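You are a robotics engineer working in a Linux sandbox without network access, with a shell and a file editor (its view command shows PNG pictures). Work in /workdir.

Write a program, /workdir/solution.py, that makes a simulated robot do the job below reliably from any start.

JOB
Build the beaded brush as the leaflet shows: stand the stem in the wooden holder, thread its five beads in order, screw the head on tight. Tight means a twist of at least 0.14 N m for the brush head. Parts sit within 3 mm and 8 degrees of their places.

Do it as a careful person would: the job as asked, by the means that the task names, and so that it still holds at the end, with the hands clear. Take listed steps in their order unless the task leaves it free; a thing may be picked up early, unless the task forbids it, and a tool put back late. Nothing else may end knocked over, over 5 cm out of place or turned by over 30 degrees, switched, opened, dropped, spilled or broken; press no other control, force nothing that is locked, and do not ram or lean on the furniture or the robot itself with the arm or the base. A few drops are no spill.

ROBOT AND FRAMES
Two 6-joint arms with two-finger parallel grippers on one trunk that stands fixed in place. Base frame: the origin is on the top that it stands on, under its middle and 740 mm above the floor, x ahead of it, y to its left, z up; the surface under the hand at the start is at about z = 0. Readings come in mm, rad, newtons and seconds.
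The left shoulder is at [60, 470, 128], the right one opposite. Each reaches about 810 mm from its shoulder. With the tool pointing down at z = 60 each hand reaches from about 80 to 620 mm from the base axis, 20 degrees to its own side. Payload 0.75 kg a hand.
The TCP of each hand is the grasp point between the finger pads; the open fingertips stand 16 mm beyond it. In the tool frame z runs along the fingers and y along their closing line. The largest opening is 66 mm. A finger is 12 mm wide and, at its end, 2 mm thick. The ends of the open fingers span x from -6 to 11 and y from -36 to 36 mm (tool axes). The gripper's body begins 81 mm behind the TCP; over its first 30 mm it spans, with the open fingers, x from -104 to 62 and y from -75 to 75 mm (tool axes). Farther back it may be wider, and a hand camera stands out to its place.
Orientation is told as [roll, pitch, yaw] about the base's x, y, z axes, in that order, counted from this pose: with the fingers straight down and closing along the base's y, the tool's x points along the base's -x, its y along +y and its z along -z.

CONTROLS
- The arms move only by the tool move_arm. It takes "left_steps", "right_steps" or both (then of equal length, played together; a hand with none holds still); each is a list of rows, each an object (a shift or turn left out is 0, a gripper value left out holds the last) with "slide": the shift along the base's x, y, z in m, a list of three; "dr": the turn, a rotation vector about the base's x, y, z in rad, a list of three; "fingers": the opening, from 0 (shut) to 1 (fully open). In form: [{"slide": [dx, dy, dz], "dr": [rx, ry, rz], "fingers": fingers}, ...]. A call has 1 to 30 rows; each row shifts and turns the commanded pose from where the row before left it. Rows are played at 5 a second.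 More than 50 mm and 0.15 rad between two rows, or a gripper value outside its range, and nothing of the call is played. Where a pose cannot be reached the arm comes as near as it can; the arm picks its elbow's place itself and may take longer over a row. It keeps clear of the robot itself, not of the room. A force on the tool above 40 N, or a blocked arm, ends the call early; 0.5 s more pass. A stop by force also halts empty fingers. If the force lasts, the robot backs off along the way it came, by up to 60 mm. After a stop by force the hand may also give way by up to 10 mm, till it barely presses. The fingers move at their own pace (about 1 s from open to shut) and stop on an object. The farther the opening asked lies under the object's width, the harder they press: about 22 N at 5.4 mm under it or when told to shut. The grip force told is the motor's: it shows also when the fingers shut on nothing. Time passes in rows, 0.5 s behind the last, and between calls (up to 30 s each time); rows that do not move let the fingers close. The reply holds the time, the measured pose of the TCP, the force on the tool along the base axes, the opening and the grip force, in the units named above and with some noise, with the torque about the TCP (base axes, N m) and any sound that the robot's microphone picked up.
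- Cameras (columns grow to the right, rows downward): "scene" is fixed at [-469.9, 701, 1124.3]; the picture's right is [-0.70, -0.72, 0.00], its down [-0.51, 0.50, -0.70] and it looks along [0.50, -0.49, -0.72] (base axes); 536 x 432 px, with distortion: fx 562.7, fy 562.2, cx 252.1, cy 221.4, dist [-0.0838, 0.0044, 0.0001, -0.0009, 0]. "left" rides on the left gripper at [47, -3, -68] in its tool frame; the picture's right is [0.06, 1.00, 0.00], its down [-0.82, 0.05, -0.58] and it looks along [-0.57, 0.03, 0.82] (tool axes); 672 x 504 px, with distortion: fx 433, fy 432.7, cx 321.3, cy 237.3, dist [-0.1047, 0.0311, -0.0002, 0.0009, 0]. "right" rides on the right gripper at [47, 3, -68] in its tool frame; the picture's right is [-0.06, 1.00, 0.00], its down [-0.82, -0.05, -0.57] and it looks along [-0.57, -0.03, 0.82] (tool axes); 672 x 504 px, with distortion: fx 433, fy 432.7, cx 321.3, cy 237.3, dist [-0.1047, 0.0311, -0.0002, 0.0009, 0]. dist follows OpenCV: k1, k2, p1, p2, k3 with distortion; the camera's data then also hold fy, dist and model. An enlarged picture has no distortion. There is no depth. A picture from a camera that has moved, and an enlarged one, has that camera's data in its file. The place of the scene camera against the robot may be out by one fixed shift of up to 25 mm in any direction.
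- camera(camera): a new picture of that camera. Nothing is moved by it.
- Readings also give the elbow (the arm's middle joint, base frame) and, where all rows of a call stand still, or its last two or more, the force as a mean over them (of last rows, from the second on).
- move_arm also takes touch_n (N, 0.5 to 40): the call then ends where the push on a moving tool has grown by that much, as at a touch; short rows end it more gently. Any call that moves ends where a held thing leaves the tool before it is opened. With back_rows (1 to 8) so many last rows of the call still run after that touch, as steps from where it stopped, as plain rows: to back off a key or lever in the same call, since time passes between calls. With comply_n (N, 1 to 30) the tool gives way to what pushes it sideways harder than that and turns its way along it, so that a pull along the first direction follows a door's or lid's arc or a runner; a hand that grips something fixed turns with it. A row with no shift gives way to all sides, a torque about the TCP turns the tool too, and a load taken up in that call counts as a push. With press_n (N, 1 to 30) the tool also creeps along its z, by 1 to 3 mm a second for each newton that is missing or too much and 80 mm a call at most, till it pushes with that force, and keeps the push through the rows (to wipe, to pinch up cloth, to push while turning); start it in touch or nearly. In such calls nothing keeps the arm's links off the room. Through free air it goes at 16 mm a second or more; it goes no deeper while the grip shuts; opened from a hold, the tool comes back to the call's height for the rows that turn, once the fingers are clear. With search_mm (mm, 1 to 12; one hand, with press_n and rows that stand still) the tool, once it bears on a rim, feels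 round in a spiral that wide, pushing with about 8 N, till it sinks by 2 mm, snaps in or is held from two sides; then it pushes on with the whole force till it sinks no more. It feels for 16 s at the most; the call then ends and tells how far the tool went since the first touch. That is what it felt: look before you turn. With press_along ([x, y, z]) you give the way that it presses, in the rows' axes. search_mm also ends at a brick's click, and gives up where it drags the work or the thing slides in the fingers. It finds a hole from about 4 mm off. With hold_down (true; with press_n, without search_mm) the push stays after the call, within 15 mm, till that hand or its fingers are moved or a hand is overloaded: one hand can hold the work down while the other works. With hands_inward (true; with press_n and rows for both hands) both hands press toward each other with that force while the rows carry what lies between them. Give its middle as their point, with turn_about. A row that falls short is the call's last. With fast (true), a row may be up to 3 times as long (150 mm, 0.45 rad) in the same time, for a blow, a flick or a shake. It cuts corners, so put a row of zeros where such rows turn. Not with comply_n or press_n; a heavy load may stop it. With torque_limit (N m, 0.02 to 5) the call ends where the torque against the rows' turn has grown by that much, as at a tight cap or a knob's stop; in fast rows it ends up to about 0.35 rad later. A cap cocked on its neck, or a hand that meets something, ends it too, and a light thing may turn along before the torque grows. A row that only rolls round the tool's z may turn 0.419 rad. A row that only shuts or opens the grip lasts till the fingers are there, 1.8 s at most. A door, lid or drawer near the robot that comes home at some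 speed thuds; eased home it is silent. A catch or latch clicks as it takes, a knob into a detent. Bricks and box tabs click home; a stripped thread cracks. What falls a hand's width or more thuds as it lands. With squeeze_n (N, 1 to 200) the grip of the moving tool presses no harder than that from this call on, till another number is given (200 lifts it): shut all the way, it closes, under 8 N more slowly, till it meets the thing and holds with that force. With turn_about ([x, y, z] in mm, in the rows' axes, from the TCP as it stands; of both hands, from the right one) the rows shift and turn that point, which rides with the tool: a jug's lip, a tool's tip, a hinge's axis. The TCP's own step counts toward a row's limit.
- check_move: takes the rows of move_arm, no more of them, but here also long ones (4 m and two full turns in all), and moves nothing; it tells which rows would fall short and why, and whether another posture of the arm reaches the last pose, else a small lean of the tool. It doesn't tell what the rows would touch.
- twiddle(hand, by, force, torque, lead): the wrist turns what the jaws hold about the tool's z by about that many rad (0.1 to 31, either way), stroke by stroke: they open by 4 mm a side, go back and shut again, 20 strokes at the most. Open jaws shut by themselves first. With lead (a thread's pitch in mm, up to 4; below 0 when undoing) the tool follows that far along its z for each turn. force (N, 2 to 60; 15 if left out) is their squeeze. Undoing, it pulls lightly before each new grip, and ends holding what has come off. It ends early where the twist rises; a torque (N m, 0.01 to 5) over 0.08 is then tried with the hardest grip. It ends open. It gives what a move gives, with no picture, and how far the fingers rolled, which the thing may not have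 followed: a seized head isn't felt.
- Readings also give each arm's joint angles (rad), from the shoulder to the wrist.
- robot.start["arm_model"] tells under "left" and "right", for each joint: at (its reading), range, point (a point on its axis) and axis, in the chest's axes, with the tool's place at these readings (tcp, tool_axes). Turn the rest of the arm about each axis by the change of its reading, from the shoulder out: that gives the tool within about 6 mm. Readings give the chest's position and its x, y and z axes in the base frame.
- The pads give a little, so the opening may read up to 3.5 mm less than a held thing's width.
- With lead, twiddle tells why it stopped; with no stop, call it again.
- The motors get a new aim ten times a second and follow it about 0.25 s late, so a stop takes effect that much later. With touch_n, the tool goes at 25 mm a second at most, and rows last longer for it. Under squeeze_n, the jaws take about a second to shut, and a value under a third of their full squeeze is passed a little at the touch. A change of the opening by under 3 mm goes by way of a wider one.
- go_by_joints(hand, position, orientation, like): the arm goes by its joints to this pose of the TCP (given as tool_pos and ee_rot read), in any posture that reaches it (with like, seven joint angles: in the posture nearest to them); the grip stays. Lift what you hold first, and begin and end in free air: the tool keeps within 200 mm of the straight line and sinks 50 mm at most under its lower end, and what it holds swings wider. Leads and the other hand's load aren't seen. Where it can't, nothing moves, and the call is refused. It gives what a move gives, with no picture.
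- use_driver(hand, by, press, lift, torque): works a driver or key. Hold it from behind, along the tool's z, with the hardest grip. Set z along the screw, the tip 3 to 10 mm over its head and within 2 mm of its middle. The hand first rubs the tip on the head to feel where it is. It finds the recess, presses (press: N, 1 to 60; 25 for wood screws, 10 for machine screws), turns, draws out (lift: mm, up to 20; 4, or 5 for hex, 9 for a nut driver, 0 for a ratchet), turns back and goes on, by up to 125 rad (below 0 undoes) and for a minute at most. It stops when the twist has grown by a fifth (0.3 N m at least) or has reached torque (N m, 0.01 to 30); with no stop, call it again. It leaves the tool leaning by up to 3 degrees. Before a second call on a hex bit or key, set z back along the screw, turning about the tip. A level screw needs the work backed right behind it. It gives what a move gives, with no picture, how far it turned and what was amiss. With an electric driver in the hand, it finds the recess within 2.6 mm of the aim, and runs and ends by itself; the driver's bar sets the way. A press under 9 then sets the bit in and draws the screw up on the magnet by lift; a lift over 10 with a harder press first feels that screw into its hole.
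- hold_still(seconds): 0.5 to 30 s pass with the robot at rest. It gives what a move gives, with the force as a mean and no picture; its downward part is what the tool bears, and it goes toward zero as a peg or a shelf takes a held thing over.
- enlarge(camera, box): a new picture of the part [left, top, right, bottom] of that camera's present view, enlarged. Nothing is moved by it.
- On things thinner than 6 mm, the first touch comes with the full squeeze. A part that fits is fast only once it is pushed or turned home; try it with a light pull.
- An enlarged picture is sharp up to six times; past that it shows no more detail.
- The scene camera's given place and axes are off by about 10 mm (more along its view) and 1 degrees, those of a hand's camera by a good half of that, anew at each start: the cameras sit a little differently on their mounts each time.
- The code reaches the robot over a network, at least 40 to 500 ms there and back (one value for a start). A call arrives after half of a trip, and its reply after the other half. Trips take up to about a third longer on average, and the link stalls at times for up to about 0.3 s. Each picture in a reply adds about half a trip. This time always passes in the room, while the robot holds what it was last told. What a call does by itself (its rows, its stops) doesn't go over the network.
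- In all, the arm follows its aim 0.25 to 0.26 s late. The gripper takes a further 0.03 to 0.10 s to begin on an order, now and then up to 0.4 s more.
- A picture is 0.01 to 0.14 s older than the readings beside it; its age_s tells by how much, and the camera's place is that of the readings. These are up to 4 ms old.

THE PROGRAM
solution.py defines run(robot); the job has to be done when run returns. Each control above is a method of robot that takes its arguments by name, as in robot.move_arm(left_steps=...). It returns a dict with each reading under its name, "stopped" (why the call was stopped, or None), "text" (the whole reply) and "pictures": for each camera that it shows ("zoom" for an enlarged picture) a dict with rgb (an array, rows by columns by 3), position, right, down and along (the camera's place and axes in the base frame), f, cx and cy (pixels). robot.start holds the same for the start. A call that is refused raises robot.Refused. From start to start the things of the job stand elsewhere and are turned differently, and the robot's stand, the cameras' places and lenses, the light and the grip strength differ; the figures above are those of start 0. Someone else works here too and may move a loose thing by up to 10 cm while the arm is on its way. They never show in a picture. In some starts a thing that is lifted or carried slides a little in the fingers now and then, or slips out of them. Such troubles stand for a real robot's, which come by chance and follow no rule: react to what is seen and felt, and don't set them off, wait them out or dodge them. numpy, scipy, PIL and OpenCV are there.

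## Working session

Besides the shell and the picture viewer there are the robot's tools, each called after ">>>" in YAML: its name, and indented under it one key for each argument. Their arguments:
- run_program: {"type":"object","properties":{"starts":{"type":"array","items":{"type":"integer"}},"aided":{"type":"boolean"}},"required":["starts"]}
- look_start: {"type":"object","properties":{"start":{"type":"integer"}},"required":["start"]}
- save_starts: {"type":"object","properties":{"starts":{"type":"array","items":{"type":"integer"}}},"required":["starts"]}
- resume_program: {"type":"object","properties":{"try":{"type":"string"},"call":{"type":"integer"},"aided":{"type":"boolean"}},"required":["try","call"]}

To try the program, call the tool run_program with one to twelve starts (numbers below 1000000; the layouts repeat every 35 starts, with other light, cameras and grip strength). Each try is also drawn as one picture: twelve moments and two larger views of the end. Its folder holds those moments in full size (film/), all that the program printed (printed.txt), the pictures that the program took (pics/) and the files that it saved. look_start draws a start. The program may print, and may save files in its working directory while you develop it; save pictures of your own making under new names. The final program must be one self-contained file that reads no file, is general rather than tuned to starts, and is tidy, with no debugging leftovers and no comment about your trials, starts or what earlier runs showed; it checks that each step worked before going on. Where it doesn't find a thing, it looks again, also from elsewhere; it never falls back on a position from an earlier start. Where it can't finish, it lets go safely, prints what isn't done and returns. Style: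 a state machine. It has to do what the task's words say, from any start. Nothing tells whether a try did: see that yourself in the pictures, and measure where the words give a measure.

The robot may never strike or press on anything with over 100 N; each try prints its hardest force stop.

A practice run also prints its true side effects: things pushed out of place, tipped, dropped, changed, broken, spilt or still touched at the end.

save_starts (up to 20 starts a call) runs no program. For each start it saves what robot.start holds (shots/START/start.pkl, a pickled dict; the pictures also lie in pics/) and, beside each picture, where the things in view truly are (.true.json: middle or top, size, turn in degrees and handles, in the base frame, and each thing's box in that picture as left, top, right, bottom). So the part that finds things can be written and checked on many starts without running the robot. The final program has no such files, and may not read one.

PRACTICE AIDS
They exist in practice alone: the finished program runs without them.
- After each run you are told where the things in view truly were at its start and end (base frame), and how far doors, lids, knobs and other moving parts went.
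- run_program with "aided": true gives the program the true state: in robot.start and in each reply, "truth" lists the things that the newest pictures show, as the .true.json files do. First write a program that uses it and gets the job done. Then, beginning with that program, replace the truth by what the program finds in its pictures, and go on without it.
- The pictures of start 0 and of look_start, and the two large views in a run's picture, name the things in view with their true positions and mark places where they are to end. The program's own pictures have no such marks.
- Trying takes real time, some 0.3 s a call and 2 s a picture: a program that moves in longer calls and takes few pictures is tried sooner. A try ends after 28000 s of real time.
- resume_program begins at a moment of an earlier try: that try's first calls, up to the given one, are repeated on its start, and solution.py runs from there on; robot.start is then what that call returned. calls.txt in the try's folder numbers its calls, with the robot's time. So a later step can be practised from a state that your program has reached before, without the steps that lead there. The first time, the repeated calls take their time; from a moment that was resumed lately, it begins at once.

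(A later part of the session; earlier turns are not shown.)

```bash
cd /workdir/work && python3 an.py '038*' | cut -c1-160 | grep -v "RECOVER\|Not done"; for r in ../runs/038*; do echo $r; grep -h "recognise.*stem\|grips\|truth" $r/log.txt | sed -n '4,9p' | cut -c1-120; done
```

```text
== 038_start148
   stem right c82 | find_load #5 d[4.5 0.  6.3] turn [-0.1 -1.3 -0.1] share 0.62
   stem right c82 | PRINT INJECT drop stem at [ 202.9 -296.8   75.1]
   stem right c82 | PRINT stem: it left the fingers
   stem right c90 | PRINT stem: looking again
== 038_start154
   stem right c94 | PRINT INJECT drop stem at [ 208.7 -101.9   77.3]
   stem right c94 | PRINT stem: it left the fingers
   stem right c100 | PRINT stem: looking again
   stem right c177 | SET_DOWN [stem right] call 177 t 255
== 038_start156
   stem right c88 | PRINT INJECT drop stem at [ 192.1 -125.9   78.2]
   stem right c88 | PRINT stem: it left the fingers
   stem right c105 | sharpen #10 stem d[-0.2 -1.6  9.5] tilt 0 edges 0.63
   stem right c105 | lower False 9:0.5/6 5:0.5/3 4:0.8/4 1:0.7/4 -0:0.8/10 -0:0.6/9 -0:0.6/16
   stem right c124 | recognise #11 stem NONE
   stem right c136 | PRINT stem: looking again
   stem right c136 | take_stock #12 missing ['stem']
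   stem left c182 | PRINT stem: looking again
   stem left c182 | take_stock #13 missing ['stem']
   stem right c228 | PRINT stem: looking again
   stem left c277 | recognise #15 stem NONE
   stem right c289 | PRINT stem: looking again
   stem left c335 | STOP stopped in row 20 (right hand): the force on the tool passed its limit at 55 N (the readings are from after th
   stem left c335 | PRINT stem: the arm was stopped
   stem right c372 | SET_DOWN [stem right] call 372 t 259
   stem right c417 | SET_DOWN [stem right] call 417 t 274
   stem right c459 | SET_DOWN [stem right] call 459 t 281
   stem right c499 | SET_DOWN [stem right] call 499 t 289
   stem right c540 | SET_DOWN [stem right] call 540 t 297
== 038_start157
   stem right c88 | PRINT INJECT drop stem at [ 292.7 -218.4  108.7]
   stem right c88 | PRINT stem: it left the fingers
   stem right c97 | PRINT stem: looking again
== 038_start159
   stem right c82 | PRINT INJECT drop stem at [ 190.3 -291.    75.6]
   stem right c82 | PRINT stem: it left the fingers
   stem right c90 | PRINT stem: looking again
   stem left c136 | recognise #7 stem NONE
   stem right c149 | PRINT stem: looking again
   stem left c198 | recognise #9 stem NONE
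   stem right c211 | PRINT stem: looking again
   stem left c257 | recognise #11 stem NONE
   stem right c270 | PRINT stem: looking again
   stem left c313 | recognise #13 stem NONE
   stem right c326 | PRINT stem: looking again
   stem left c375 | recognise #15 stem NONE
== 038_start161
   stem right c67 | sharpen #4 stem d[-1.9 -2.1 -7.7] tilt 0 edges 0.45
   stem right c84 | PRINT INJECT drop stem at [195.  -53.1  78.3]
   stem right c84 | PRINT stem: it left the fingers
   stem right c92 | PRINT stem: looking again
   stem right c156 | sharpen #10 stem d[-3.7 -6.2 -7.4] tilt 96 edges 0.50
   stem right c170 | SET_DOWN [stem right] call 170 t 252
   stem right c216 | SET_DOWN [stem right] call 216 t 262
   stem right c247 | sharpen #50 stem d[-0.1 -1.6 -7.2] tilt 97 edges 0.53
   stem right c261 | find_load #51 d[ 2.7  0.1 -2.8] turn [ 0.3 -5.2 -0.5] share 0.50
   stem right c262 | SET_DOWN [stem right] call 262 t 271
   stem right c309 | SET_DOWN [stem right] call 309 t 280
   stem left c364 | sharpen #112 holder d[3.9 6.8 1.1] tilt 1 edges 0.51
== 038_start162
   stem right c85 | PRINT INJECT drop stem at [266.1 -46.7  94. ]
   stem right c85 | PRINT stem: it left the fingers
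   stem right c91 | PRINT stem: looking again
   stem right c168 | SET_DOWN [stem right] call 168 t 291
== 038_start164
   stem right c80 | PRINT INJECT drop stem at [ 278.5 -168.2   79.4]
   stem right c80 | PRINT stem: it left the fingers
   stem right c88 | PRINT stem: looking again
   stem right c162 | find_load #10 d[-0.4  0.1 -1.5] turn [-0.2 -1.4 -0.9] share 0.23
   stem right c163 | SET_DOWN [stem right] call 163 t 248
   stem right c215 | lower False 22:2.2/4 15:1.3/3 10:0.6/4 6:0.6/4 5:0.5/3 2:0.5/2 -1:1.2/4 -1:1.3/4 -2:0.6/5 -3:0.8/8 -2:0.8/11
   stem right c215 | STOP stopped in row 3 (right hand): it sank and bears again, or is held from two sides; the commanded pose is now t
   stem right c215 | find_load #46 d[ 0.1 -0.2 -0.9] turn [ 1.5 -0.7  1.3] share 0.18
   stem right c215 | PRINT stem: it did not go in
   stem right c232 | find_load #47 d[-0.  -0.1 -0.7] turn [ 0.  -1.2  0.5] share 0.18
   stem right c232 | find_load #48 d[ 0.  -0.  -0.5] turn [ 0.5 -1.6  0.8] share 0.16
   stem right c238 | find_load #49 d[-0.   0.1 -0.5] turn [-0.5 -1.7  0.5] share 0.15
   stem right c240 | SET_DOWN [stem right] call 240 t 260
   stem right c240 | lower False 36:0.4/1 33:0.8/5 28:0.3/4 23:0.9/5 16:0.7/3 12:0.8/3 10:1.3/11 7:1.0/13
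   stem right c292 | lower False 13:0.7/-0 12:0.1/2 7:0.6/2 6:0.7/3 5:1.0/4 3:0.4/3 0:1.8/1 -1:0.4/3 -0:1.7/10 -1:1.3/9 -1:1.2/10 -2:1.1/11
   stem right c292 | STOP stopped in row 3 (right hand): it sank and bears again, or is held from two sides; the commanded pose is now t
../runs/038_start148
    truth [197.0, -296.0, 68.0] tilt 0 yaw -93.0 open 39.0 twist -0.01
    recognise #7 stem [ 130.2 -203.8   15.4] tilt 0 yaw 30 edges 0.49
    truth [126.0, -203.0, 62.0] tilt 0 yaw 90.0 open 65.5 twist -0.01
    grips #8 11 right slant 0.50 open 39
    truth [126.0, -203.0, 62.0] tilt 0 yaw 90.0 open 38.5 twist -0.00
    truth [178.0, -100.0, 72.0] tilt 3 yaw -90.0 open 16.8 twist -0.04
../runs/038_start154
    grips #5 14 right slant 0.50 open 39
    truth [57.0, -252.0, 68.0] tilt 0 yaw -88.0 open 39.1 twist -0.05
    recognise #10 stem [ 251.6 -128.1    6.6] tilt 98 yaw 130 edges 0.51
    truth [279.0, -163.0, 7.0] tilt 95 yaw -140.0 open 65.9 twist -0.02
    grips #11 13 right slant 1.55 open 39
    truth [279.0, -163.0, 7.0] tilt 95 yaw -140.0 open 39.1 twist -0.07
../runs/038_start156
    truth [37.0, -262.0, 68.0] tilt 0 yaw -68.0 open 39.1 twist 0.02
    truth [186.0, -126.0, 103.0] tilt 2 yaw -90.0 open 2.7 twist -0.02
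    recognise #8 stem [ 182.8 -100.4   25.7] tilt 0 yaw 30 edges 0.51
    truth [180.0, -100.0, 72.0] tilt 0 yaw -90.0 open 66.1 twist 0.00
    grips #9 0
    truth [180.0, -100.0, 72.0] tilt 0 yaw -90.0 open 9.1 twist -0.04
../runs/038_start157
    grips #5 15 right slant 0.50 open 39
    truth [296.0, -217.0, 68.0] tilt 0 yaw -87.0 open 39.0 twist -0.01
    recognise #9 stem [339.3 -73.7  27.6] tilt 105 yaw -9 edges 0.51
    truth [300.0, -67.0, 19.0] tilt 106 yaw 89.0 open 65.9 twist 0.01
    grips #10 21 right slant 1.10 open 39
    truth [300.0, -67.0, 19.0] tilt 106 yaw 89.0 open 38.6 twist 0.03
../runs/038_start159
    truth [186.0, -290.0, 68.0] tilt 0 yaw -76.0 open 38.9 twist 0.00
    recognise #7 stem NONE
    truth [204.0, -301.0, 66.0] tilt 22 yaw -93.0 open 66.0 twist -0.02
    recognise #9 stem NONE
    truth [204.0, -301.0, 66.0] tilt 22 yaw -93.0 open 66.0 twist -0.01
    recognise #11 stem NONE
../runs/038_start161
    truth [104.0, -213.0, 68.0] tilt 0 yaw -69.0 open 39.0 twist -0.03
    recognise #8 stem [153.8  31.3  10. ] tilt 94 yaw -15 edges 0.50
    truth [115.0, 44.0, 7.0] tilt 95 yaw 71.0 open 66.0 twist 0.07
    grips #9 12 right slant 1.80 open 39
    truth [115.0, 44.0, 7.0] tilt 95 yaw 71.0 open 39.0 twist 0.04
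    grips #12 14 right slant 1.30 open 39
../runs/038_start162
    truth [262.0, -188.0, 68.0] tilt 0 yaw -87.0 open 38.9 twist 0.02
    recognise #8 stem [309.5 -89.1   9. ] tilt 94 yaw 97 edges 0.52
    truth [322.0, -133.0, 7.0] tilt 95 yaw -161.0 open 65.9 twist 0.01
    grips #9 15 right slant 1.55 open 39
    truth [322.0, -133.0, 7.0] tilt 95 yaw -161.0 open 38.9 twist -0.01
    grips #12 14 right slant 1.30 open 39
../runs/038_start164
    truth [280.0, -166.0, 68.0] tilt 0 yaw -92.0 open 39.0 twist 0.03
    recognise #7 stem [248.1 -68.6  14.8] tilt 101 yaw -152 edges 0.55
    truth [251.0, -112.0, 22.0] tilt 79 yaw 9.0 open 65.8 twist -0.00
    grips #8 12 right slant 1.55 open 39
    truth [251.0, -112.0, 22.0] tilt 79 yaw 9.0 open 38.8 twist 0.01
    grips #11 14 right slant 1.30 open 39
```

```bash
cd /workdir/work && sed -n '/INJECT/,$p' ../runs/038_start156/log.txt | grep -v "grips #.* \(r\|l\)XX" | cut -c1-170 | awk '/grips #/{n++; if(prev~/grips #/){next}} {print; prev=$0}' | head -120
```

```text
PRINT INJECT drop stem at [ 192.1 -125.9   78.2]
    truth [186.0, -126.0, 103.0] tilt 2 yaw -90.0 open 2.7 twist -0.02
PRINT stem: it left the fingers
RECOVER [stem right] call 91 t 8
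INSPECT [stem right] call 94 t 8
    recognise #8 stem [ 182.8 -100.4   25.7] tilt 0 yaw 30 edges 0.51
    truth [180.0, -100.0, 72.0] tilt 0 yaw -90.0 open 66.1 twist 0.00
PLAN [stem right] call 105 t 9
    grips #9 0
DRAG [stem right] call 105 t 9
    sharpen #10 stem d[-0.2 -1.6  9.5] tilt 0 edges 0.63
    lower False 9:0.5/6 5:0.5/3 4:0.8/4 1:0.7/4 -0:0.8/10 -0:0.6/9 -0:0.6/16
    truth [180.0, -100.0, 72.0] tilt 0 yaw -90.0 open 9.1 twist -0.04
INSPECT [stem right] call 124 t 10
    recognise #11 stem NONE
    truth [180.0, -100.0, 72.0] tilt 0 yaw -90.0 open 65.7 twist -0.00
SEARCH [stem right] call 136 t 10
PRINT stem: looking again
    take_stock #12 missing ['stem']
INSPECT [stem left] call 182 t 233
    truth [180.0, -100.0, 72.0] tilt 0 yaw -90.0 open 66.1 twist -0.00
SEARCH [stem left] call 182 t 233
PRINT stem: looking again
    take_stock #13 missing ['stem']
INSPECT [stem right] call 228 t 237
    truth [180.0, -100.0, 72.0] tilt 0 yaw -90.0 open 65.7 twist 0.01
SEARCH [stem right] call 228 t 237
PRINT stem: looking again
    take_stock #14 missing []
INSPECT [stem left] call 277 t 242
    recognise #15 stem NONE
    truth [180.0, -100.0, 72.0] tilt 0 yaw -90.0 open 65.7 twist -0.01
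SEARCH [stem right] call 289 t 249
PRINT stem: looking again
    take_stock #16 missing []
INSPECT [stem left] call 335 t 252
    STOP stopped in row 20 (right hand): the force on the tool passed its limit at 55 N (the readings are from after th
    truth [180.0, -100.0, 72.0] tilt 0 yaw -90.0 open 63.8 twist -0.01
PRINT stem: the arm was stopped
RECOVER [stem right] call 340 t 252
INSPECT [stem right] call 342 t 252
    recognise #17 stem [190.4 -81.2  33.2] tilt 102 yaw -88 edges 0.41
    truth [183.0, -35.0, 25.0] tilt 103 yaw 12.0 open 66.1 twist 0.00
PLAN [stem right] call 352 t 259
    grips #18 19 right slant 1.30 open 39
APPROACH [stem right] call 356 t 259
    sharpen #19 stem d[-0.3  2.2 -2.3] tilt 101 edges 0.62
    truth [183.0, -35.0, 25.0] tilt 103 yaw 12.0 open 39.1 twist -0.04
GRASP [stem right] call 368 t 259
CARRY [stem right] call 371 t 259
    find_load #20 d[-0.1  0.1 -1.1] turn [0.1 0.3 0.1] share 0.64
SET_DOWN [stem right] call 372 t 259
    grips #21 18 right slant 1.10 open 39
    lower True 38:1.7/2 33:1.3/5 28:1.2/5 22:0.9/3 19:0.4/6 13:0.3/5 10:0.6/6 5:0.1/7 3:0.1/7 1:0.8/6 -0:0.1/5
    truth [183.0, -36.0, 49.0] tilt 104 yaw 13.0 open 39.1 twist -0.04
INSPECT [stem right] call 389 t 267
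    recognise #88 stem [  68.7 -121.2    7.3] tilt 93 yaw 27 edges 0.48
    truth [31.0, -145.0, 7.0] tilt 95 yaw 128.0 open 66.1 twist 0.01
PLAN [stem right] call 399 t 273
    grips #89 22 right slant 0.90 open 39
APPROACH [stem right] call 403 t 274
    sharpen #90 stem d[ 2.8  0.7 -1. ] tilt 93 edges 0.58
    truth [31.0, -145.0, 7.0] tilt 95 yaw 128.0 open 39.1 twist 0.07
GRASP [stem right] call 413 t 274
CARRY [stem right] call 416 t 274
    find_load #91 d[ 0.4  0.1 -1.4] turn [-0.6  2.1  0.6] share 0.56
SET_DOWN [stem right] call 417 t 274
    grips #92 22 right slant 0.90 open 39
    lower True 28:0.7/6 25:0.8/5 19:0.2/4 14:0.8/5 8:0.8/3 7:0.6/5 4:0.9/3 2:0.4/4 1:0.2/5 -0:0.3/7
    truth [33.0, -146.0, 39.0] tilt 95 yaw 127.0 open 39.1 twist -0.02
INSPECT [stem right] call 431 t 274
    recognise #93 stem [  68.3 -121.3    7.6] tilt 93 yaw 36 edges 0.48
    truth [30.0, -146.0, 7.0] tilt 95 yaw 128.0 open 66.1 twist -0.02
PLAN [stem right] call 441 t 281
    grips #94 22 right slant 0.90 open 39
APPROACH [stem right] call 445 t 281
    sharpen #95 stem d[ 2.4  0.6 -0.7] tilt 92 edges 0.59
    truth [30.0, -146.0, 7.0] tilt 95 yaw 128.0 open 39.1 twist -0.03
GRASP [stem right] call 455 t 281
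CARRY [stem right] call 458 t 281
    find_load #96 d[-0.  0. -1.] turn [-0.   3.2  0.2] share 0.55
SET_DOWN [stem right] call 459 t 281
    grips #97 22 right slant 0.90 open 39
    lower True 28:0.8/4 24:1.1/3 20:0.3/5 15:1.0/6 9:0.8/5 6:1.8/5 3:0.7/4 2:0.4/4 -0:0.2/6
    truth [33.0, -145.0, 39.0] tilt 95 yaw 128.0 open 39.1 twist -0.01
INSPECT [stem right] call 472 t 282
    recognise #98 stem [  68.  -121.2    7.4] tilt 94 yaw 36 edges 0.51
    truth [30.0, -145.0, 7.0] tilt 95 yaw 128.0 open 66.1 twist 0.01
PLAN [stem right] call 482 t 288
    grips #99 22 right slant 0.90 open 39
APPROACH [stem right] call 486 t 288
    sharpen #100 stem d[ 2.9  1.  -1.9] tilt 93 edges 0.58
    truth [30.0, -145.0, 7.0] tilt 95 yaw 128.0 open 39.1 twist 0.05
GRASP [stem right] call 495 t 288
CARRY [stem right] call 498 t 288
    find_load #101 d[ 0.6  0.  -2. ] turn [0.1 2.9 0. ] share 0.52
SET_DOWN [stem right] call 499 t 289
    grips #102 22 right slant 0.90 open 39
    lower True 28:1.0/5 24:0.4/5 18:0.7/5 12:0.5/5 8:1.3/5 6:0.3/6 3:0.9/4 0:0.3/5
    truth [32.0, -145.0, 40.0] tilt 95 yaw 128.0 open 39.1 twist 0.01
INSPECT [stem right] call 511 t 289
    recognise #103 stem [  68.  -120.9    7.4] tilt 93 yaw 35 edges 0.50
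    truth [30.0, -145.0, 7.0] tilt 95 yaw 128.0 open 66.1 twist -0.00
PLAN [stem right] call 521 t 296
    grips #104 22 right slant 0.90 open 39
APPROACH [stem right] call 525 t 296
    sharpen #105 stem d[ 3.1  0.8 -2. ] tilt 93 edges 0.58
    truth [30.0, -145.0, 7.0] tilt 95 yaw 128.0 open 39.5 twist 0.02
GRASP [stem right] call 536 t 296
CARRY [stem right] call 539 t 296
    find_load #106 d[ 0.4  0.1 -2. ] turn [-0.2  2.   0.7] share 0.52
SET_DOWN [stem right] call 540 t 297
    truth [32.0, -147.0, 39.0] tilt 94 yaw 127.0 open 19.4 twist -0.07
FINISH [stem right] call 540 t 297
    grips #107 22 right slant 0.90 open 39
    lower True 28:1.1/3 23:0.9/4 18:0.8/4 13:0.9/5 8:0.7/5 5:0.2/4 4:0.9/5 2:0.7/4 -0:0.4/5
PRINT Not done: the stem is not fitted, the teal bead is not fitted, the white bead is not fitted, the pink bead is not fitted, the gold bead is not fitted, the purple be
```

```bash
cd /workdir/work && sed -n '/INJECT/,$p' ../runs/038_start161/log.txt | cut -c1-150 | awk '/grips #/{if(prev~/grips #/){n++; last=$0; next}} {if(n){print "   (" n " more) " last; n=0}; print; prev=$0}' | head -90
```

```text
PRINT INJECT drop stem at [195.  -53.1  78.3]
PRINT stem: it left the fingers
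RECOVER [stem right] call 89 t 9
SEARCH [stem right] call 92 t 9
PRINT stem: looking again
    take_stock #7 missing []
INSPECT [stem left] call 138 t 244
    recognise #8 stem [153.8  31.3  10. ] tilt 94 yaw -15 edges 0.50
    truth [115.0, 44.0, 7.0] tilt 95 yaw 71.0 open 66.0 twist 0.07
PLAN [stem left] call 150 t 251
    grips #9 12 right slant 1.80 open 39
APPROACH [stem right] call 156 t 251
    sharpen #10 stem d[-3.7 -6.2 -7.4] tilt 96 edges 0.50
    truth [115.0, 44.0, 7.0] tilt 95 yaw 71.0 open 39.0 twist 0.04
GRASP [stem right] call 166 t 252
CARRY [stem right] call 169 t 252
    find_load #11 d[ 1.3 -0.2 -1.6] turn [ 0.6  0.8 -0.6] share 0.38
SET_DOWN [stem right] call 170 t 252
    grips #12 14 right slant 1.30 open 39
   (17 more)     grips #29 15 left slant 1.10 open 39
    lower True 34:0.8/4 30:0.9/5 24:1.0/4 21:0.1/4 15:1.6/5 9:0.6/6 6:1.2/3 4:1.1/2 2:1.4/4 2:0.3/3 1:1.5/4 0:0.6/3 -1:1.2/5
    truth [115.0, 42.0, 33.0] tilt 95 yaw 74.0 open 38.4 twist 0.02
INSPECT [stem right] call 188 t 254
    recognise #30 stem [ 279.9 -209.4    5.1] tilt 95 yaw -65 edges 0.47
    truth [275.0, -162.0, 7.0] tilt 95 yaw 15.0 open 66.0 twist -0.03
PLAN [stem right] call 198 t 261
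    grips #31 14 right slant 1.30 open 39
APPROACH [stem right] call 202 t 261
    sharpen #32 stem d[-0.6 -1.2 -5. ] tilt 99 edges 0.56
    truth [275.0, -162.0, 7.0] tilt 95 yaw 15.0 open 39.0 twist 0.05
GRASP [stem right] call 212 t 262
CARRY [stem right] call 215 t 262
    find_load #33 d[ 1.2 -0.1 -0.9] turn [-0.5 -7.4 -0.4] share 0.52
SET_DOWN [stem right] call 216 t 262
    grips #34 14 right slant 1.30 open 39
   (13 more)     grips #47 15 left slant 1.10 open 39
    lower True 38:1.3/2 33:1.3/4 29:0.5/3 24:0.8/5 18:0.5/4 13:0.3/4 8:1.1/4 6:1.5/1 3:0.3/4 1:0.9/4 1:1.3/3 -1:1.6/3
    truth [275.0, -166.0, 38.0] tilt 95 yaw 15.0 open 38.4 twist 0.03
INSPECT [stem right] call 232 t 264
    recognise #48 stem [ 280.4 -209.     5.2] tilt 92 yaw -32 edges 0.41
    truth [276.0, -162.0, 7.0] tilt 95 yaw 14.0 open 66.0 twist -0.00
PLAN [stem right] call 243 t 270
    grips #49 14 right slant 1.10 open 39
APPROACH [stem right] call 247 t 271
    sharpen #50 stem d[-0.1 -1.6 -7.2] tilt 97 edges 0.53
    truth [276.0, -162.0, 7.0] tilt 95 yaw 14.0 open 38.8 twist -0.03
GRASP [stem right] call 258 t 271
CARRY [stem right] call 261 t 271
    find_load #51 d[ 2.7  0.1 -2.8] turn [ 0.3 -5.2 -0.5] share 0.50
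SET_DOWN [stem right] call 262 t 271
    grips #52 16 right slant 0.90 open 39
   (13 more)     grips #65 15 left slant 1.10 open 39
    lower True 37:0.7/0 33:1.4/4 27:0.5/3 22:1.2/4 18:1.2/4 13:0.9/4 6:1.8/3 4:1.1/3 2:2.2/3 2:1.0/2 1:1.2/3 0:1.6/5
    truth [277.0, -167.0, 37.0] tilt 95 yaw 14.0 open 38.4 twist 0.05
INSPECT [stem right] call 278 t 273
    recognise #66 stem [ 281.4 -209.2    5.5] tilt 94 yaw -48 edges 0.43
    truth [277.0, -162.0, 7.0] tilt 95 yaw 15.0 open 66.0 twist -0.05
PLAN [stem right] call 289 t 279
    grips #67 14 right slant 1.30 open 39
APPROACH [stem right] call 293 t 280
    sharpen #68 stem d[-1.  -0.1 -5.8] tilt 94 edges 0.56
    truth [277.0, -162.0, 7.0] tilt 95 yaw 15.0 open 38.9 twist -0.00
GRASP [stem right] call 305 t 280
CARRY [stem right] call 308 t 280
    find_load #69 d[ 1.3 -0.2 -0.8] turn [-0.6 -2.2 -0.4] share 0.52
SET_DOWN [stem right] call 309 t 280
    grips #70 14 right slant 1.30 open 39
   (36 more)     grips #106 16 left slant 1.10 open 39
    lower True 32:0.9/1 30:2.1/4 22:1.3/3 19:1.7/3 11:2.0/1 8:0.7/2 5:0.2/2 3:0.3/2 2:1.4/3 -0:1.5/2
    truth [276.0, -167.0, 36.0] tilt 95 yaw 15.0 open 38.4 twist 0.07
INSPECT [stem right] call 325 t 285
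    recognise #107 stem [ 70.  156.    8.8] tilt 95 yaw 96 edges 0.56
    truth [82.0, 112.0, 7.0] tilt 95 yaw -164.0 open 66.0 twist -0.03
PLAN [stem left] call 337 t 291
    grips #108 16 left slant 1.10 open 39
APPROACH [stem left] call 342 t 292
    sharpen #109 stem d[-0.7  0.1  0.5] tilt 94 edges 0.54
    truth [82.0, 112.0, 7.0] tilt 95 yaw -164.0 open 39.0 twist 0.01
GRASP [stem left] call 356 t 292
CARRY [stem left] call 359 t 292
    find_load #110 d[-0.1  0.1  0.2] turn [ 0.1 -1.8  0.1] share 0.54
    find_load #111 d[0. 0. 0.] turn [-0.   0.  -0.1] share 0.54
ALIGN [stem left] call 364 t 292
    sharpen #112 holder d[3.9 6.8 1.1] tilt 1 edges 0.51
INSERT [stem left] call 368 t 293
    find_load #113 d[-0.1  0.   0.1] turn [-0.2 -0.2 -0.1] share 0.52
    lower True 15:1.8/2 10:0.9/2 8:1.8/4 7:1.5/3 4:0.7/2 1:1.1/4 1:1.0/4 -1:0.6/4 -3:0.7/2 -5:0.5/3 -7:0.7/4 -9:0.5/4 -11:0.8/3 -14:0.8/5
    find_load #114 d[ 0.3 -0.  -0.3] turn [0.1 0.3 0.1] share 0.47
    truth [230.0, -53.0, 72.0] tilt 3 yaw 150.0 open 19.4 twist 0.01
RELEASE [stem left] call 386 t 293
```

View /workdir/runs/038_start156/film.png

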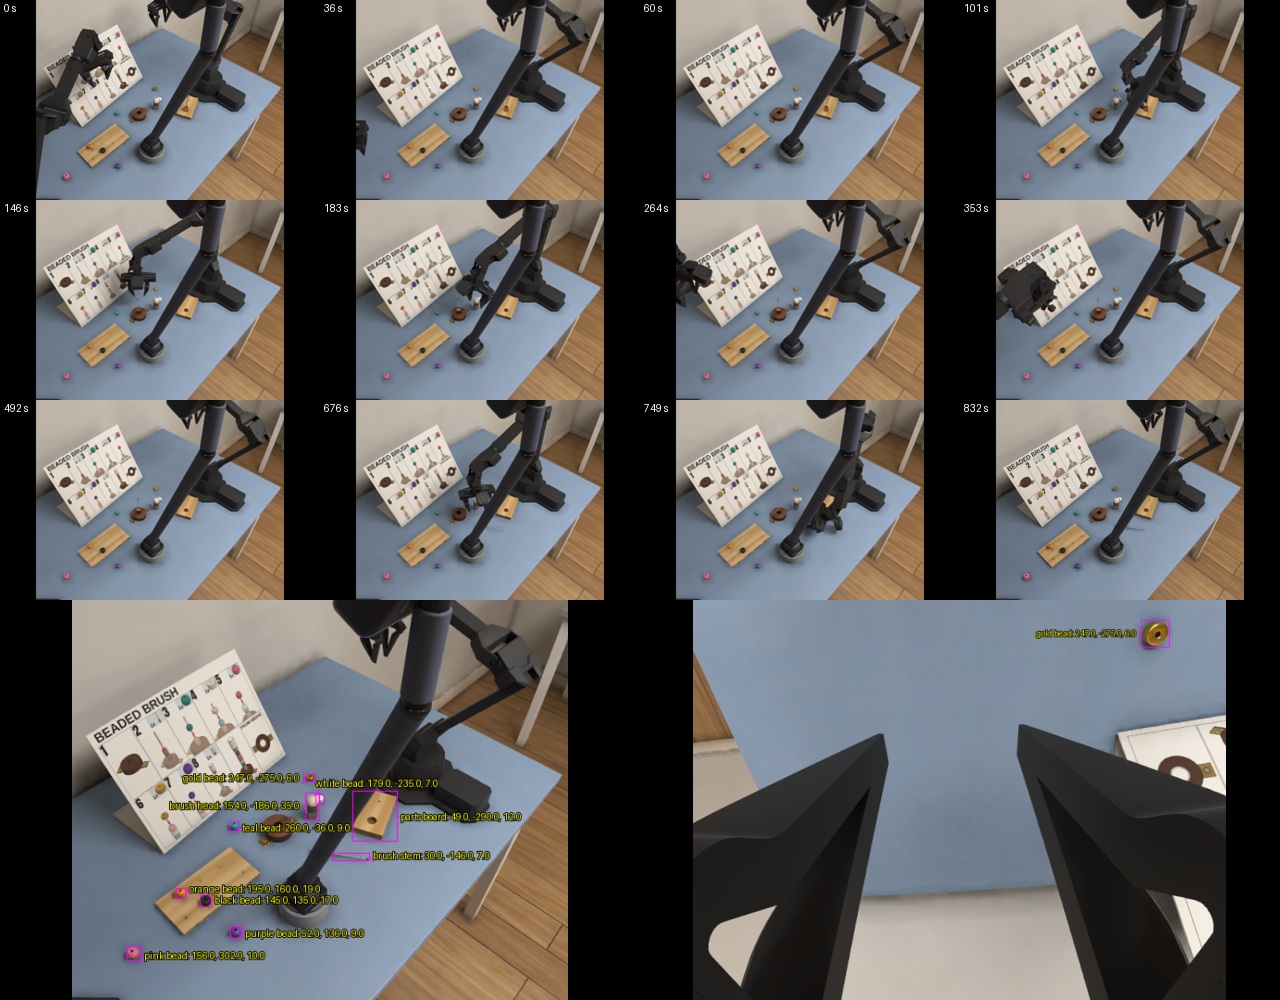

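```bash
cd /workdir && wc -l src/*.py && cat src/a_head.py && cat src/f_world.py
```

```text
   29 src/a_head.py
  116 src/b_kin.py
  229 src/c_shape.py
  200 src/d_view.py
  203 src/e_fit.py
  311 src/f_world.py
  313 src/g_plan.py
  167 src/h_arm.py
  485 src/i_job.py
 2053 total
"""Build the beaded brush."""

import copy
from collections import Counter
from functools import cache, cached_property
from itertools import islice, product

import cv2
import numpy as np
from numpy.linalg import norm
from scipy.optimize import least_squares
from scipy.sparse.csgraph import shortest_path
from scipy.spatial import ConvexHull
from scipy.spatial.transform import Rotation

# The parts in the leaflet's order.
ORDER = ("stem", "teal bead", "white bead", "pink bead", "gold bead", "purple bead", "head")
HEAD_DEPTH = 5.5        # mm that the head slides onto the rod before its thread takes
SCREW_GRIP = 17.5       # mm above the head's middle at which the TCP turns it
TIGHT = 0.14            # N m

UP = np.array([0.0, 0.0, 1.0])
HANDS = ("right", "left")
SIDE = {"right": 1, "left": -1}
SHOULDER = {"right": np.array([60.0, -470.0, 128.0]), "left": np.array([60.0, 470.0, 128.0])}
UPPER_ARM = np.array([59.55, 0.0, 300.0])
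FOREARM = 300.0
WRIST_TO_TCP = 199.7
FINGERS_DOWN = np.diag([-1.0, 1.0, -1.0])
# --------------------------------------------------------------------------
# What is on the table
# --------------------------------------------------------------------------

def first_marks(views):
    """The things of a colour of their own, found in the views of rigs that are still far off."""
    marks = {}
    for name, area in (("teal bead", 330), ("purple bead", 330), ("pink bead", 380), ("orange bead", 330),
                       ("holder", 3800)):
        colour, height = next(iter(SHAPES[name].skin)), SHAPES[name].high
        seen = [(view, uv, place) for view in views
                for uv, place in sightings(view, colour, height, area, sizes=(0.6, 1.5))]
        if seen:
            places = np.array([place for _, _, place in seen])
            near = norm(places[:, None] - places, axis=2) < 60
            group = np.nonzero(near[near.sum(1).argmax()])[0]
            if len(group) > 1:
                marks[name] = np.median(places[group], 0), (height, height + 10), [seen[i][:2] for i in group]
    return marks


def flat(x, y, yaw, z=0.0):
    return Pose(about(2, yaw), [x, y, z])


def best_flat_pose(views, colour, points, weights, start, stages, blockers=()):
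    """The place and yaw at which points of weight 1 show a colour and those of weight -1 the table.

    stages: (reach, step) of the shifts and (reach, step) of the yaw, from coarse to fine.
    """
    best = np.array(start, float)
    for shift, yaw in stages:
        poses = best + grid(shift, shift, yaw)
        places = points @ about(2, poses[:, 2]).transpose(0, 2, 1) + poses[:, None] * [1, 1, 0]
        score, shown = np.zeros(len(poses)), np.ones(len(poses))
        for view in views:
            free = view.frame.copy()
            for solid in [*view.fingers, *blockers]:
                if view.camera.local(solid.corners)[:, 2].min() > 1:
                    cv2.fillConvexPoly(free, cv2.convexHull(view.project(solid.corners).astype(np.int32)), 0)
            signs = cv2.blur((view.likeness(colour) - view.likeness("table")) * free, (5, 5))
            values = sample(signs, view.project(places)) * weights
            score += np.where(values < 0, 2 * values, values).sum(1)
            shown += abs(values).sum(1)
        best = poses[score.argmax()]
    return flat(*best), (score / shown)[score.argmax()]


def find_leaflet(views):
    row = np.linspace(PANEL[0] + [0, 4, 0], PANEL[1] - [0, 4, 0], 9)
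    rise = np.array([0.02, 0.08, 0.16, 0.3, 0.5, 0.75])[:, None, None] * (PANEL[3] - PANEL[0])
    paper = (row + rise).reshape(-1, 3)
    table = np.vstack([row - [7, 0, 0], (PANEL[:2] * [1, 1.025, 1] + rise[:3]).reshape(-1, 3)])
    points, weights = np.vstack([paper, table]), np.r_[np.ones(len(paper)), -1.5 * np.ones(len(table))]
    stages = [((300, 30), (0.6, 0.2)), ((48, 8), (0.2, 0.05)), ((10, 2), (0.045, 0.015))]
    pose, score = best_flat_pose(views, "pale", points, weights, (470, 0, 0), stages)
    return pose if score > 0.5 else None


def ground_map(views, colour, height, blockers, step=5):
    """The places on the table, and how well all views agree on a colour there at some height."""
    xs, ys = np.arange(-100, 620, step), np.arange(-480, 480, step)
    places = np.stack(np.meshgrid(xs, ys, [height], indexing="ij"), -1)[:, :, 0].astype(float)
    total, count = np.zeros(places.shape[:2]), np.full(places.shape[:2], 0.3)
    for view in views:
        seen = view.sees(places, blockers)
        total += seen * sample(view.likeness(colour), view.project(places))
        count += seen
    return places, total / count


def find_boards(views, blockers):
    """The poses of the two wooden boards, by their sizes; a board that is not seen is left out."""
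    places, wood = ground_map(views, "wood", 14, blockers)
    boards = {}
    for name, (length, width, height) in BOARDS.items():
        half, best = np.array([length, width]), (0, None)
        for yaw in np.arange(0, np.pi, np.pi / 18):
            inside = np.all(abs(grid((120, 5), (120, 5)) @ about(2, yaw)[:2, :2]) < half, 1).reshape(49, 49)
            cover = cv2.filter2D(wood, -1, inside / inside.sum(), borderType=cv2.BORDER_CONSTANT)
            if cover.max() > best[0]:
                best = cover.max(), (*places.reshape(-1, 3)[cover.argmax(), :2], yaw)
        if best[0] < 0.3:
            continue
        rim = Wire(loop(rectangle((-length, length), (-width, width), height))).edges(None, 40)[0]
        outward = np.where(abs(rim[:, :2]) > half - 0.01, np.sign(rim[:, :2]), 0) @ np.eye(2, 3)
        points = np.vstack([rim - 4 * outward, rim + 4 * outward - height * UP])
        stages = [((12, 3), (0.15, 0.05)), ((3, 1), (0.045, 0.015))]
        boards[name] = best_flat_pose(views, "wood", points, np.repeat([1, -1], len(rim)), best[1], stages,
                                      blockers)[0]
        wood[np.all(abs(boards[name].local(places)[..., :2]) < half + 8, -1)] = 0
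    return boards


def attitudes(tilts, spins=(0.0,), steps=24):
    """Axes that lean by each tilt towards all sides, each turned about itself by each spin."""
    return np.array([about(2, way) @ about(1, tilt) @ about(2, spin) for tilt in tilts for spin in spins
                     for way in (np.arange(steps) * 2 * np.pi / steps if tilt else [0.0])])


def ways_to_rest(name):
    """How a thing may rest: the colour and area of a patch on it, how far along its axis that patch
    lies from its middle, how high it is, and the thing's possible axes."""
    upright, lying = attitudes([0]), attitudes([np.pi / 2])
    if name == "head":
        return [("pale", 600, 22, 56.5, upright), ("pale", 500, 22, 15, lying),
                ("pale", 500, 22, 25, attitudes([1.35]))]
    if name == "stem":
        return [("brown", 450, 6, 24, upright), ("brown", 600, 0, 10, lying)]
    return [(next(iter(SHAPES[name].skin)), 3800 if name == "holder" else 350, 0, SHAPES[name].high, upright)]


def centre_by_colour(views, shape, pose, blockers, reach, doubt=0.3):
    """Shift a pose by up to about reach to where the shape's colours show best; also gives the score."""
    for step in (reach / 2, reach / 5):
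        places = pose.p + cube(2.1 * step, step)
        scores = colour_match(views, shape, np.repeat(pose.R[None], len(places), 0), places, blockers, doubt)
        pose = Pose(pose.R, places[scores.argmax()])
    return pose, scores.max()


def levelled(pose):
    """The same round thing, its frame turned about its axis till the y axis lies level."""
    x, y, z = pose.axis
    return Pose(about(2, np.arctan2(y, x)) @ about(1, np.arccos(np.clip(z, -1, 1))), pose.p)


def study(name, views, rough, blockers):
    """The exact pose of a thing in close views, whichever way it rests near a rough pose."""
    shape = SHAPES[name]
    spins = np.arange(0, shape.period, np.pi / 12) if shape.period else [0.0]
    groups = [(attitudes([0], spins), 8)]
    if "bead" in name:
        groups += [(attitudes(tilts, spins), 4) for tilts in ([np.pi / 2], [0.3, 0.55], [0.8, 1.05, 1.3])]
    elif rough.axis[2] < 0.95 and name == "stem":
        groups = [(attitudes([tilt], spins[::2], 42), 6) for tilt in (1.35, 1.6, 1.8, 2.0)]
    elif rough.axis[2] < 0.95:
        groups = [([about(2, way) @ rough.R @ about(1, tilt) for way in np.arange(-3, 4) * 0.1
                    for tilt in np.arange(-2, 3) * 0.12], 6)]
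    fits = []
    for group, reach in groups:
        coarse = [best_by_edges(views, shape, Pose(R, rough.p), cube(reach, 2), 1.3, blockers=blockers) for R in group]
        for pose, _ in best_of(coarse, 3):
            standing = pose.axis[2] > 0.999
            pose = best_by_edges(views, shape, pose, cube(2, 1), 0.7, blockers=blockers)[0]
            agreed = made_to_agree(views, shape, pose, blockers) if shape.bore else views
            pose, share = refine(agreed, shape, pose, [2, 2, 2, *[0.01 if standing else 0.15] * 2, 0.15],
                                 (2.0, 1.2, 1.2, 0.8, 0.5, 0.35), blockers=blockers)
            fits.append((pose, share + 0.03 * standing + 0.2 * sum(bore_shades(agreed, shape, pose)) / len(views)))
    pose = best_of(fits)[0][0]
    return pose if shape.period else levelled(pose)


def shows(name, views, pose, blockers):
    """Whether a thing with this pose shows in two views at least, by its edges and by its colours."""
    shape, likeness, showing = SHAPES[name], [], set()
    for view in views:
        for colour, skin in shape.skin.items():
            points, normals = pose.place(skin[:, 0]), skin[:, 1] @ pose.R.T
            seen = ((normals * unit(view.camera.p - points)).sum(1) > 0.4) & view.sees(points, blockers)
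            if seen.sum() > 5:
                likeness += list(sample(view.likeness(colour), view.project(points[seen])))
                showing.add(view)
    edges = best_by_edges(views, shape, pose, cube(0, 1), 0.5, blockers=blockers)[1]
    return len(showing) > 1 and np.mean(likeness) > 0.3 and edges > 0.36


def sharpen(name, views, pose, blockers, reach):
    """Measure the pose of a thing anew, which is known to within reach; None if it is not there."""
    shape, tilt = SHAPES[name], 0.01 if pose.axis[2] > 0.998 else 0.08
    rough = best_by_edges(views, shape, pose, cube(reach, 1), 0.7, blockers=blockers)[0]
    blockers = [solid.at(Pose(np.eye(3), rough.p - pose.p)) for solid in blockers]
    pose = refine(views, shape, rough, [2, 2, 2, tilt, tilt, 0.08], blockers=blockers)[0]
    return pose if shows(name, views, pose, blockers) else None


def find_load(name, views, hold):
    """The pose of a held part in the tool's frame, which may have slid or swung; and its share of edges."""
    shape, spread, slides = SHAPES[name], [2, 0.5, 2, 0.06, 0.1, 0.06], grid((10, 0.8), (0, 1), (14, 0.8))

    def likeliest(fits, cost):
        return max(fits, key=lambda fit: fit[1] - cost * angle_between(fit[0].axis, hold.axis))

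    swings = [Pose(about(1, angle), PAD - about(1, angle) @ PAD) @ hold for angle in np.arange(-0.6, 0.61, 0.06)]
    slid = likeliest([best_by_edges(views, shape, pose, slides, 0.5) for pose in swings], 0.15)[0]
    stayed, moved = (refine(views, shape, pose, spread) for pose in (hold, slid))
    pose, share = likeliest([stayed, (moved[0], moved[1] - 0.03)], 0.3)
    if min(bore_shades(views, shape, pose), default=1) < 0.2:
        pose = refine(views, shape, study(name, views, pose, []) @ FLIP, spread)[0]
    return pose, share


def tip_rays(view, place, reach):
    """The directions near a place in which a view shows the rod's threaded end best, with their scores."""
    across = turn_onto(UP, unit(place - view.camera.p))[:, :2].T
    places = place + grid((reach, 0.2), (reach, 0.2)) @ across
    shifts = (view.project(places) - view.project(place))[:, None]
    points, tangents = TIP.edges(view.camera.p - place, 48)
    uv, normals = view.across(place + points, tangents)
    inside = view.project(place - 3.1 * UP + grid((1, 0.5), (1, 0.5), (2.4, 1.2))[::2])
    scores = (view.edginess(uv + shifts, normals * 0.25 * view.scale(place)).mean(1)
              * sample(view.likeness("steel"), inside + shifts).mean(1))
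    rays = []
    for _ in range(4):
        away = norm(places - places[scores.argmax()], axis=1)
        tip = np.average(places, 0, (away < 0.7) * (scores - 0.8 * scores.max()).clip(1e-9))
        if view.sees(tip[None])[0]:
            rays.append((unit(tip - view.camera.p), scores.max()))
        scores[away < 1.0] = 0
    return rays


def find_tip(views, place, reach):
    """Where the rod ends, within reach of a place; None if it is not there."""
    eyes, fits = np.array([view.camera.p for view in views]), [(None, 0.3)]
    for rays in product(*(tip_rays(view, place, reach) for view in views)):
        directions, scores = map(np.array, zip(*rays))
        tip, miss = closest_point(eyes, directions)
        if norm(tip - place) < 1.3 * reach and miss < 1.0:
            fits.append((tip, (scores.min() + scores.mean()) / 2 - 0.05 * miss - 0.008 * norm(tip - place)))
    return best_of(fits)[0][0]


class World:
    """The poses of the things on the table, as far as they are known."""

    LOOSE = ("head", "stem", "pink bead", "teal bead", "purple bead", "orange bead", "gold bead", "white bead",
             "black bead")

    def __init__(self):
        self.poses = {}

    def solids(self, without=()):
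        things = [(name, pose) for name, pose in self.poses.items() if name not in without]
        things += [("arm", flat(*SHOULDER[hand][:2], 0)) for hand in HANDS]
        return [solid.at(pose) for name, pose in things for solid in BODIES[name]]

    def blockers(self, without=()):
        """The larger solids, which may hide a thing from a camera."""
        return [solid.at(pose.moved(-2 * UP)) for name, pose in self.poses.items() if name not in without
                for solid in BODIES[name][:3 if name == "trunk" else 1]]

    def level(self, place):
        """The height of what a loose thing would stand on at a place."""
        for name in ("holder", *BOARDS):
            if name in self.poses:
                body = BODIES[name][0].at(self.poses[name])
                if body.distance(np.array([[*place[:2], body.middle[2]]]))[0] < 0:
                    return body.corners[:, 2].max()
        return 0.0

    def put(self, name, pose):
        """Note a pose, set down on what the thing rests on."""
        level = 0.0 if name == "holder" else self.level(pose.p)
        levels = HOLE_FLOOR if name == "stem" and level == BOARDS["stem board"][2] else 0.0, level
        rise = min(np.array(levels) - SHAPES[name].lowest(pose), key=abs)
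        self.poses[name] = pose.moved(rise * UP) if abs(rise) < 9 else pose

    def guesses(self, name, views):
        """Poses (axes and places) that a thing could have, by the patches of colour in the views."""
        axes, places = [np.zeros((0, 3, 3))], [np.zeros((0, 3))]
        for colour, area, offset, height, turns in ways_to_rest(name):
            found = []
            for view in views:
                for pixel, place in sightings(view, colour, height, area):
                    place = view.on_level(pixel, height + self.level(view.on_level(pixel, height + 10)))
                    if all(norm(place - other) > 2.5 for other in found):
                        found.append(place)
                        axes.append(turns)
                        places.append(place - offset * turns[:, :, 2])
        return np.concatenate(axes), np.concatenate(places)

    def candidates(self, name, views):
        """Rough poses that a thing may have by the colours in some views, the likeliest first."""
        shape, blockers, doubt = SHAPES[name], self.blockers([name]), 0.2 + 0.08 * len(views)
        poses = [self.poses[name]] if name in self.poses else []
        if name == "stem" and "stem board" in self.poses:
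            poses += [self.poses["stem board"] @ flat(x, 0, 0, HOLE_FLOOR - shape.low) for x in (-30, 30)]
        axes, places = self.guesses(name, views)
        free = np.all([solid.distance(places) > 0 for solid in blockers], 0)
        axes, places = axes[free], places[free]
        scores = colour_match(views, shape, axes, places, blockers, doubt)
        for _ in range(3):
            if scores.max(initial=0) > 0.05:
                poses.append(Pose(axes[scores.argmax()], places[scores.argmax()]))
                scores[norm(places - poses[-1].p, axis=1) < 15] = 0
        fits = best_of([centre_by_colour(views, shape, pose, blockers, 4.0, doubt) for pose in poses], 3)
        return [pose for pose, score in fits if score > 0.2]

    def recognise(self, name, views):
        """The exact pose of a thing in close views, where it was or nearby; None if it does not show."""
        blockers = self.blockers([name])
        for rough in [self.poses[name], *self.candidates(name, views)]:
            pose = study(name, views, rough, blockers)
            if shows(name, views, pose, blockers):
                return pose
        return None

    def take_stock(self, views, fitted):
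        """Find all things but the fitted parts in the views of a survey."""
        loose = [name for name in self.LOOSE if name not in fitted]
        for name in loose + list(BOARDS):
            self.poses.pop(name, None)
        self.poses["trunk"] = refine(views, SHAPES["trunk"], flat(0, 0, 0, 20), [4, 4, 0, 0, 0, 0], (5, 3, 2))[0]
        leaflet = find_leaflet(views)
        if leaflet:
            self.poses["leaflet"] = leaflet
        self.poses.update(find_boards(views, self.blockers()))
        for name in ["holder"] * ("holder" not in self.poses) + loose:
            for pose in self.candidates(name, views)[:1]:
                self.put(name, pose)
```

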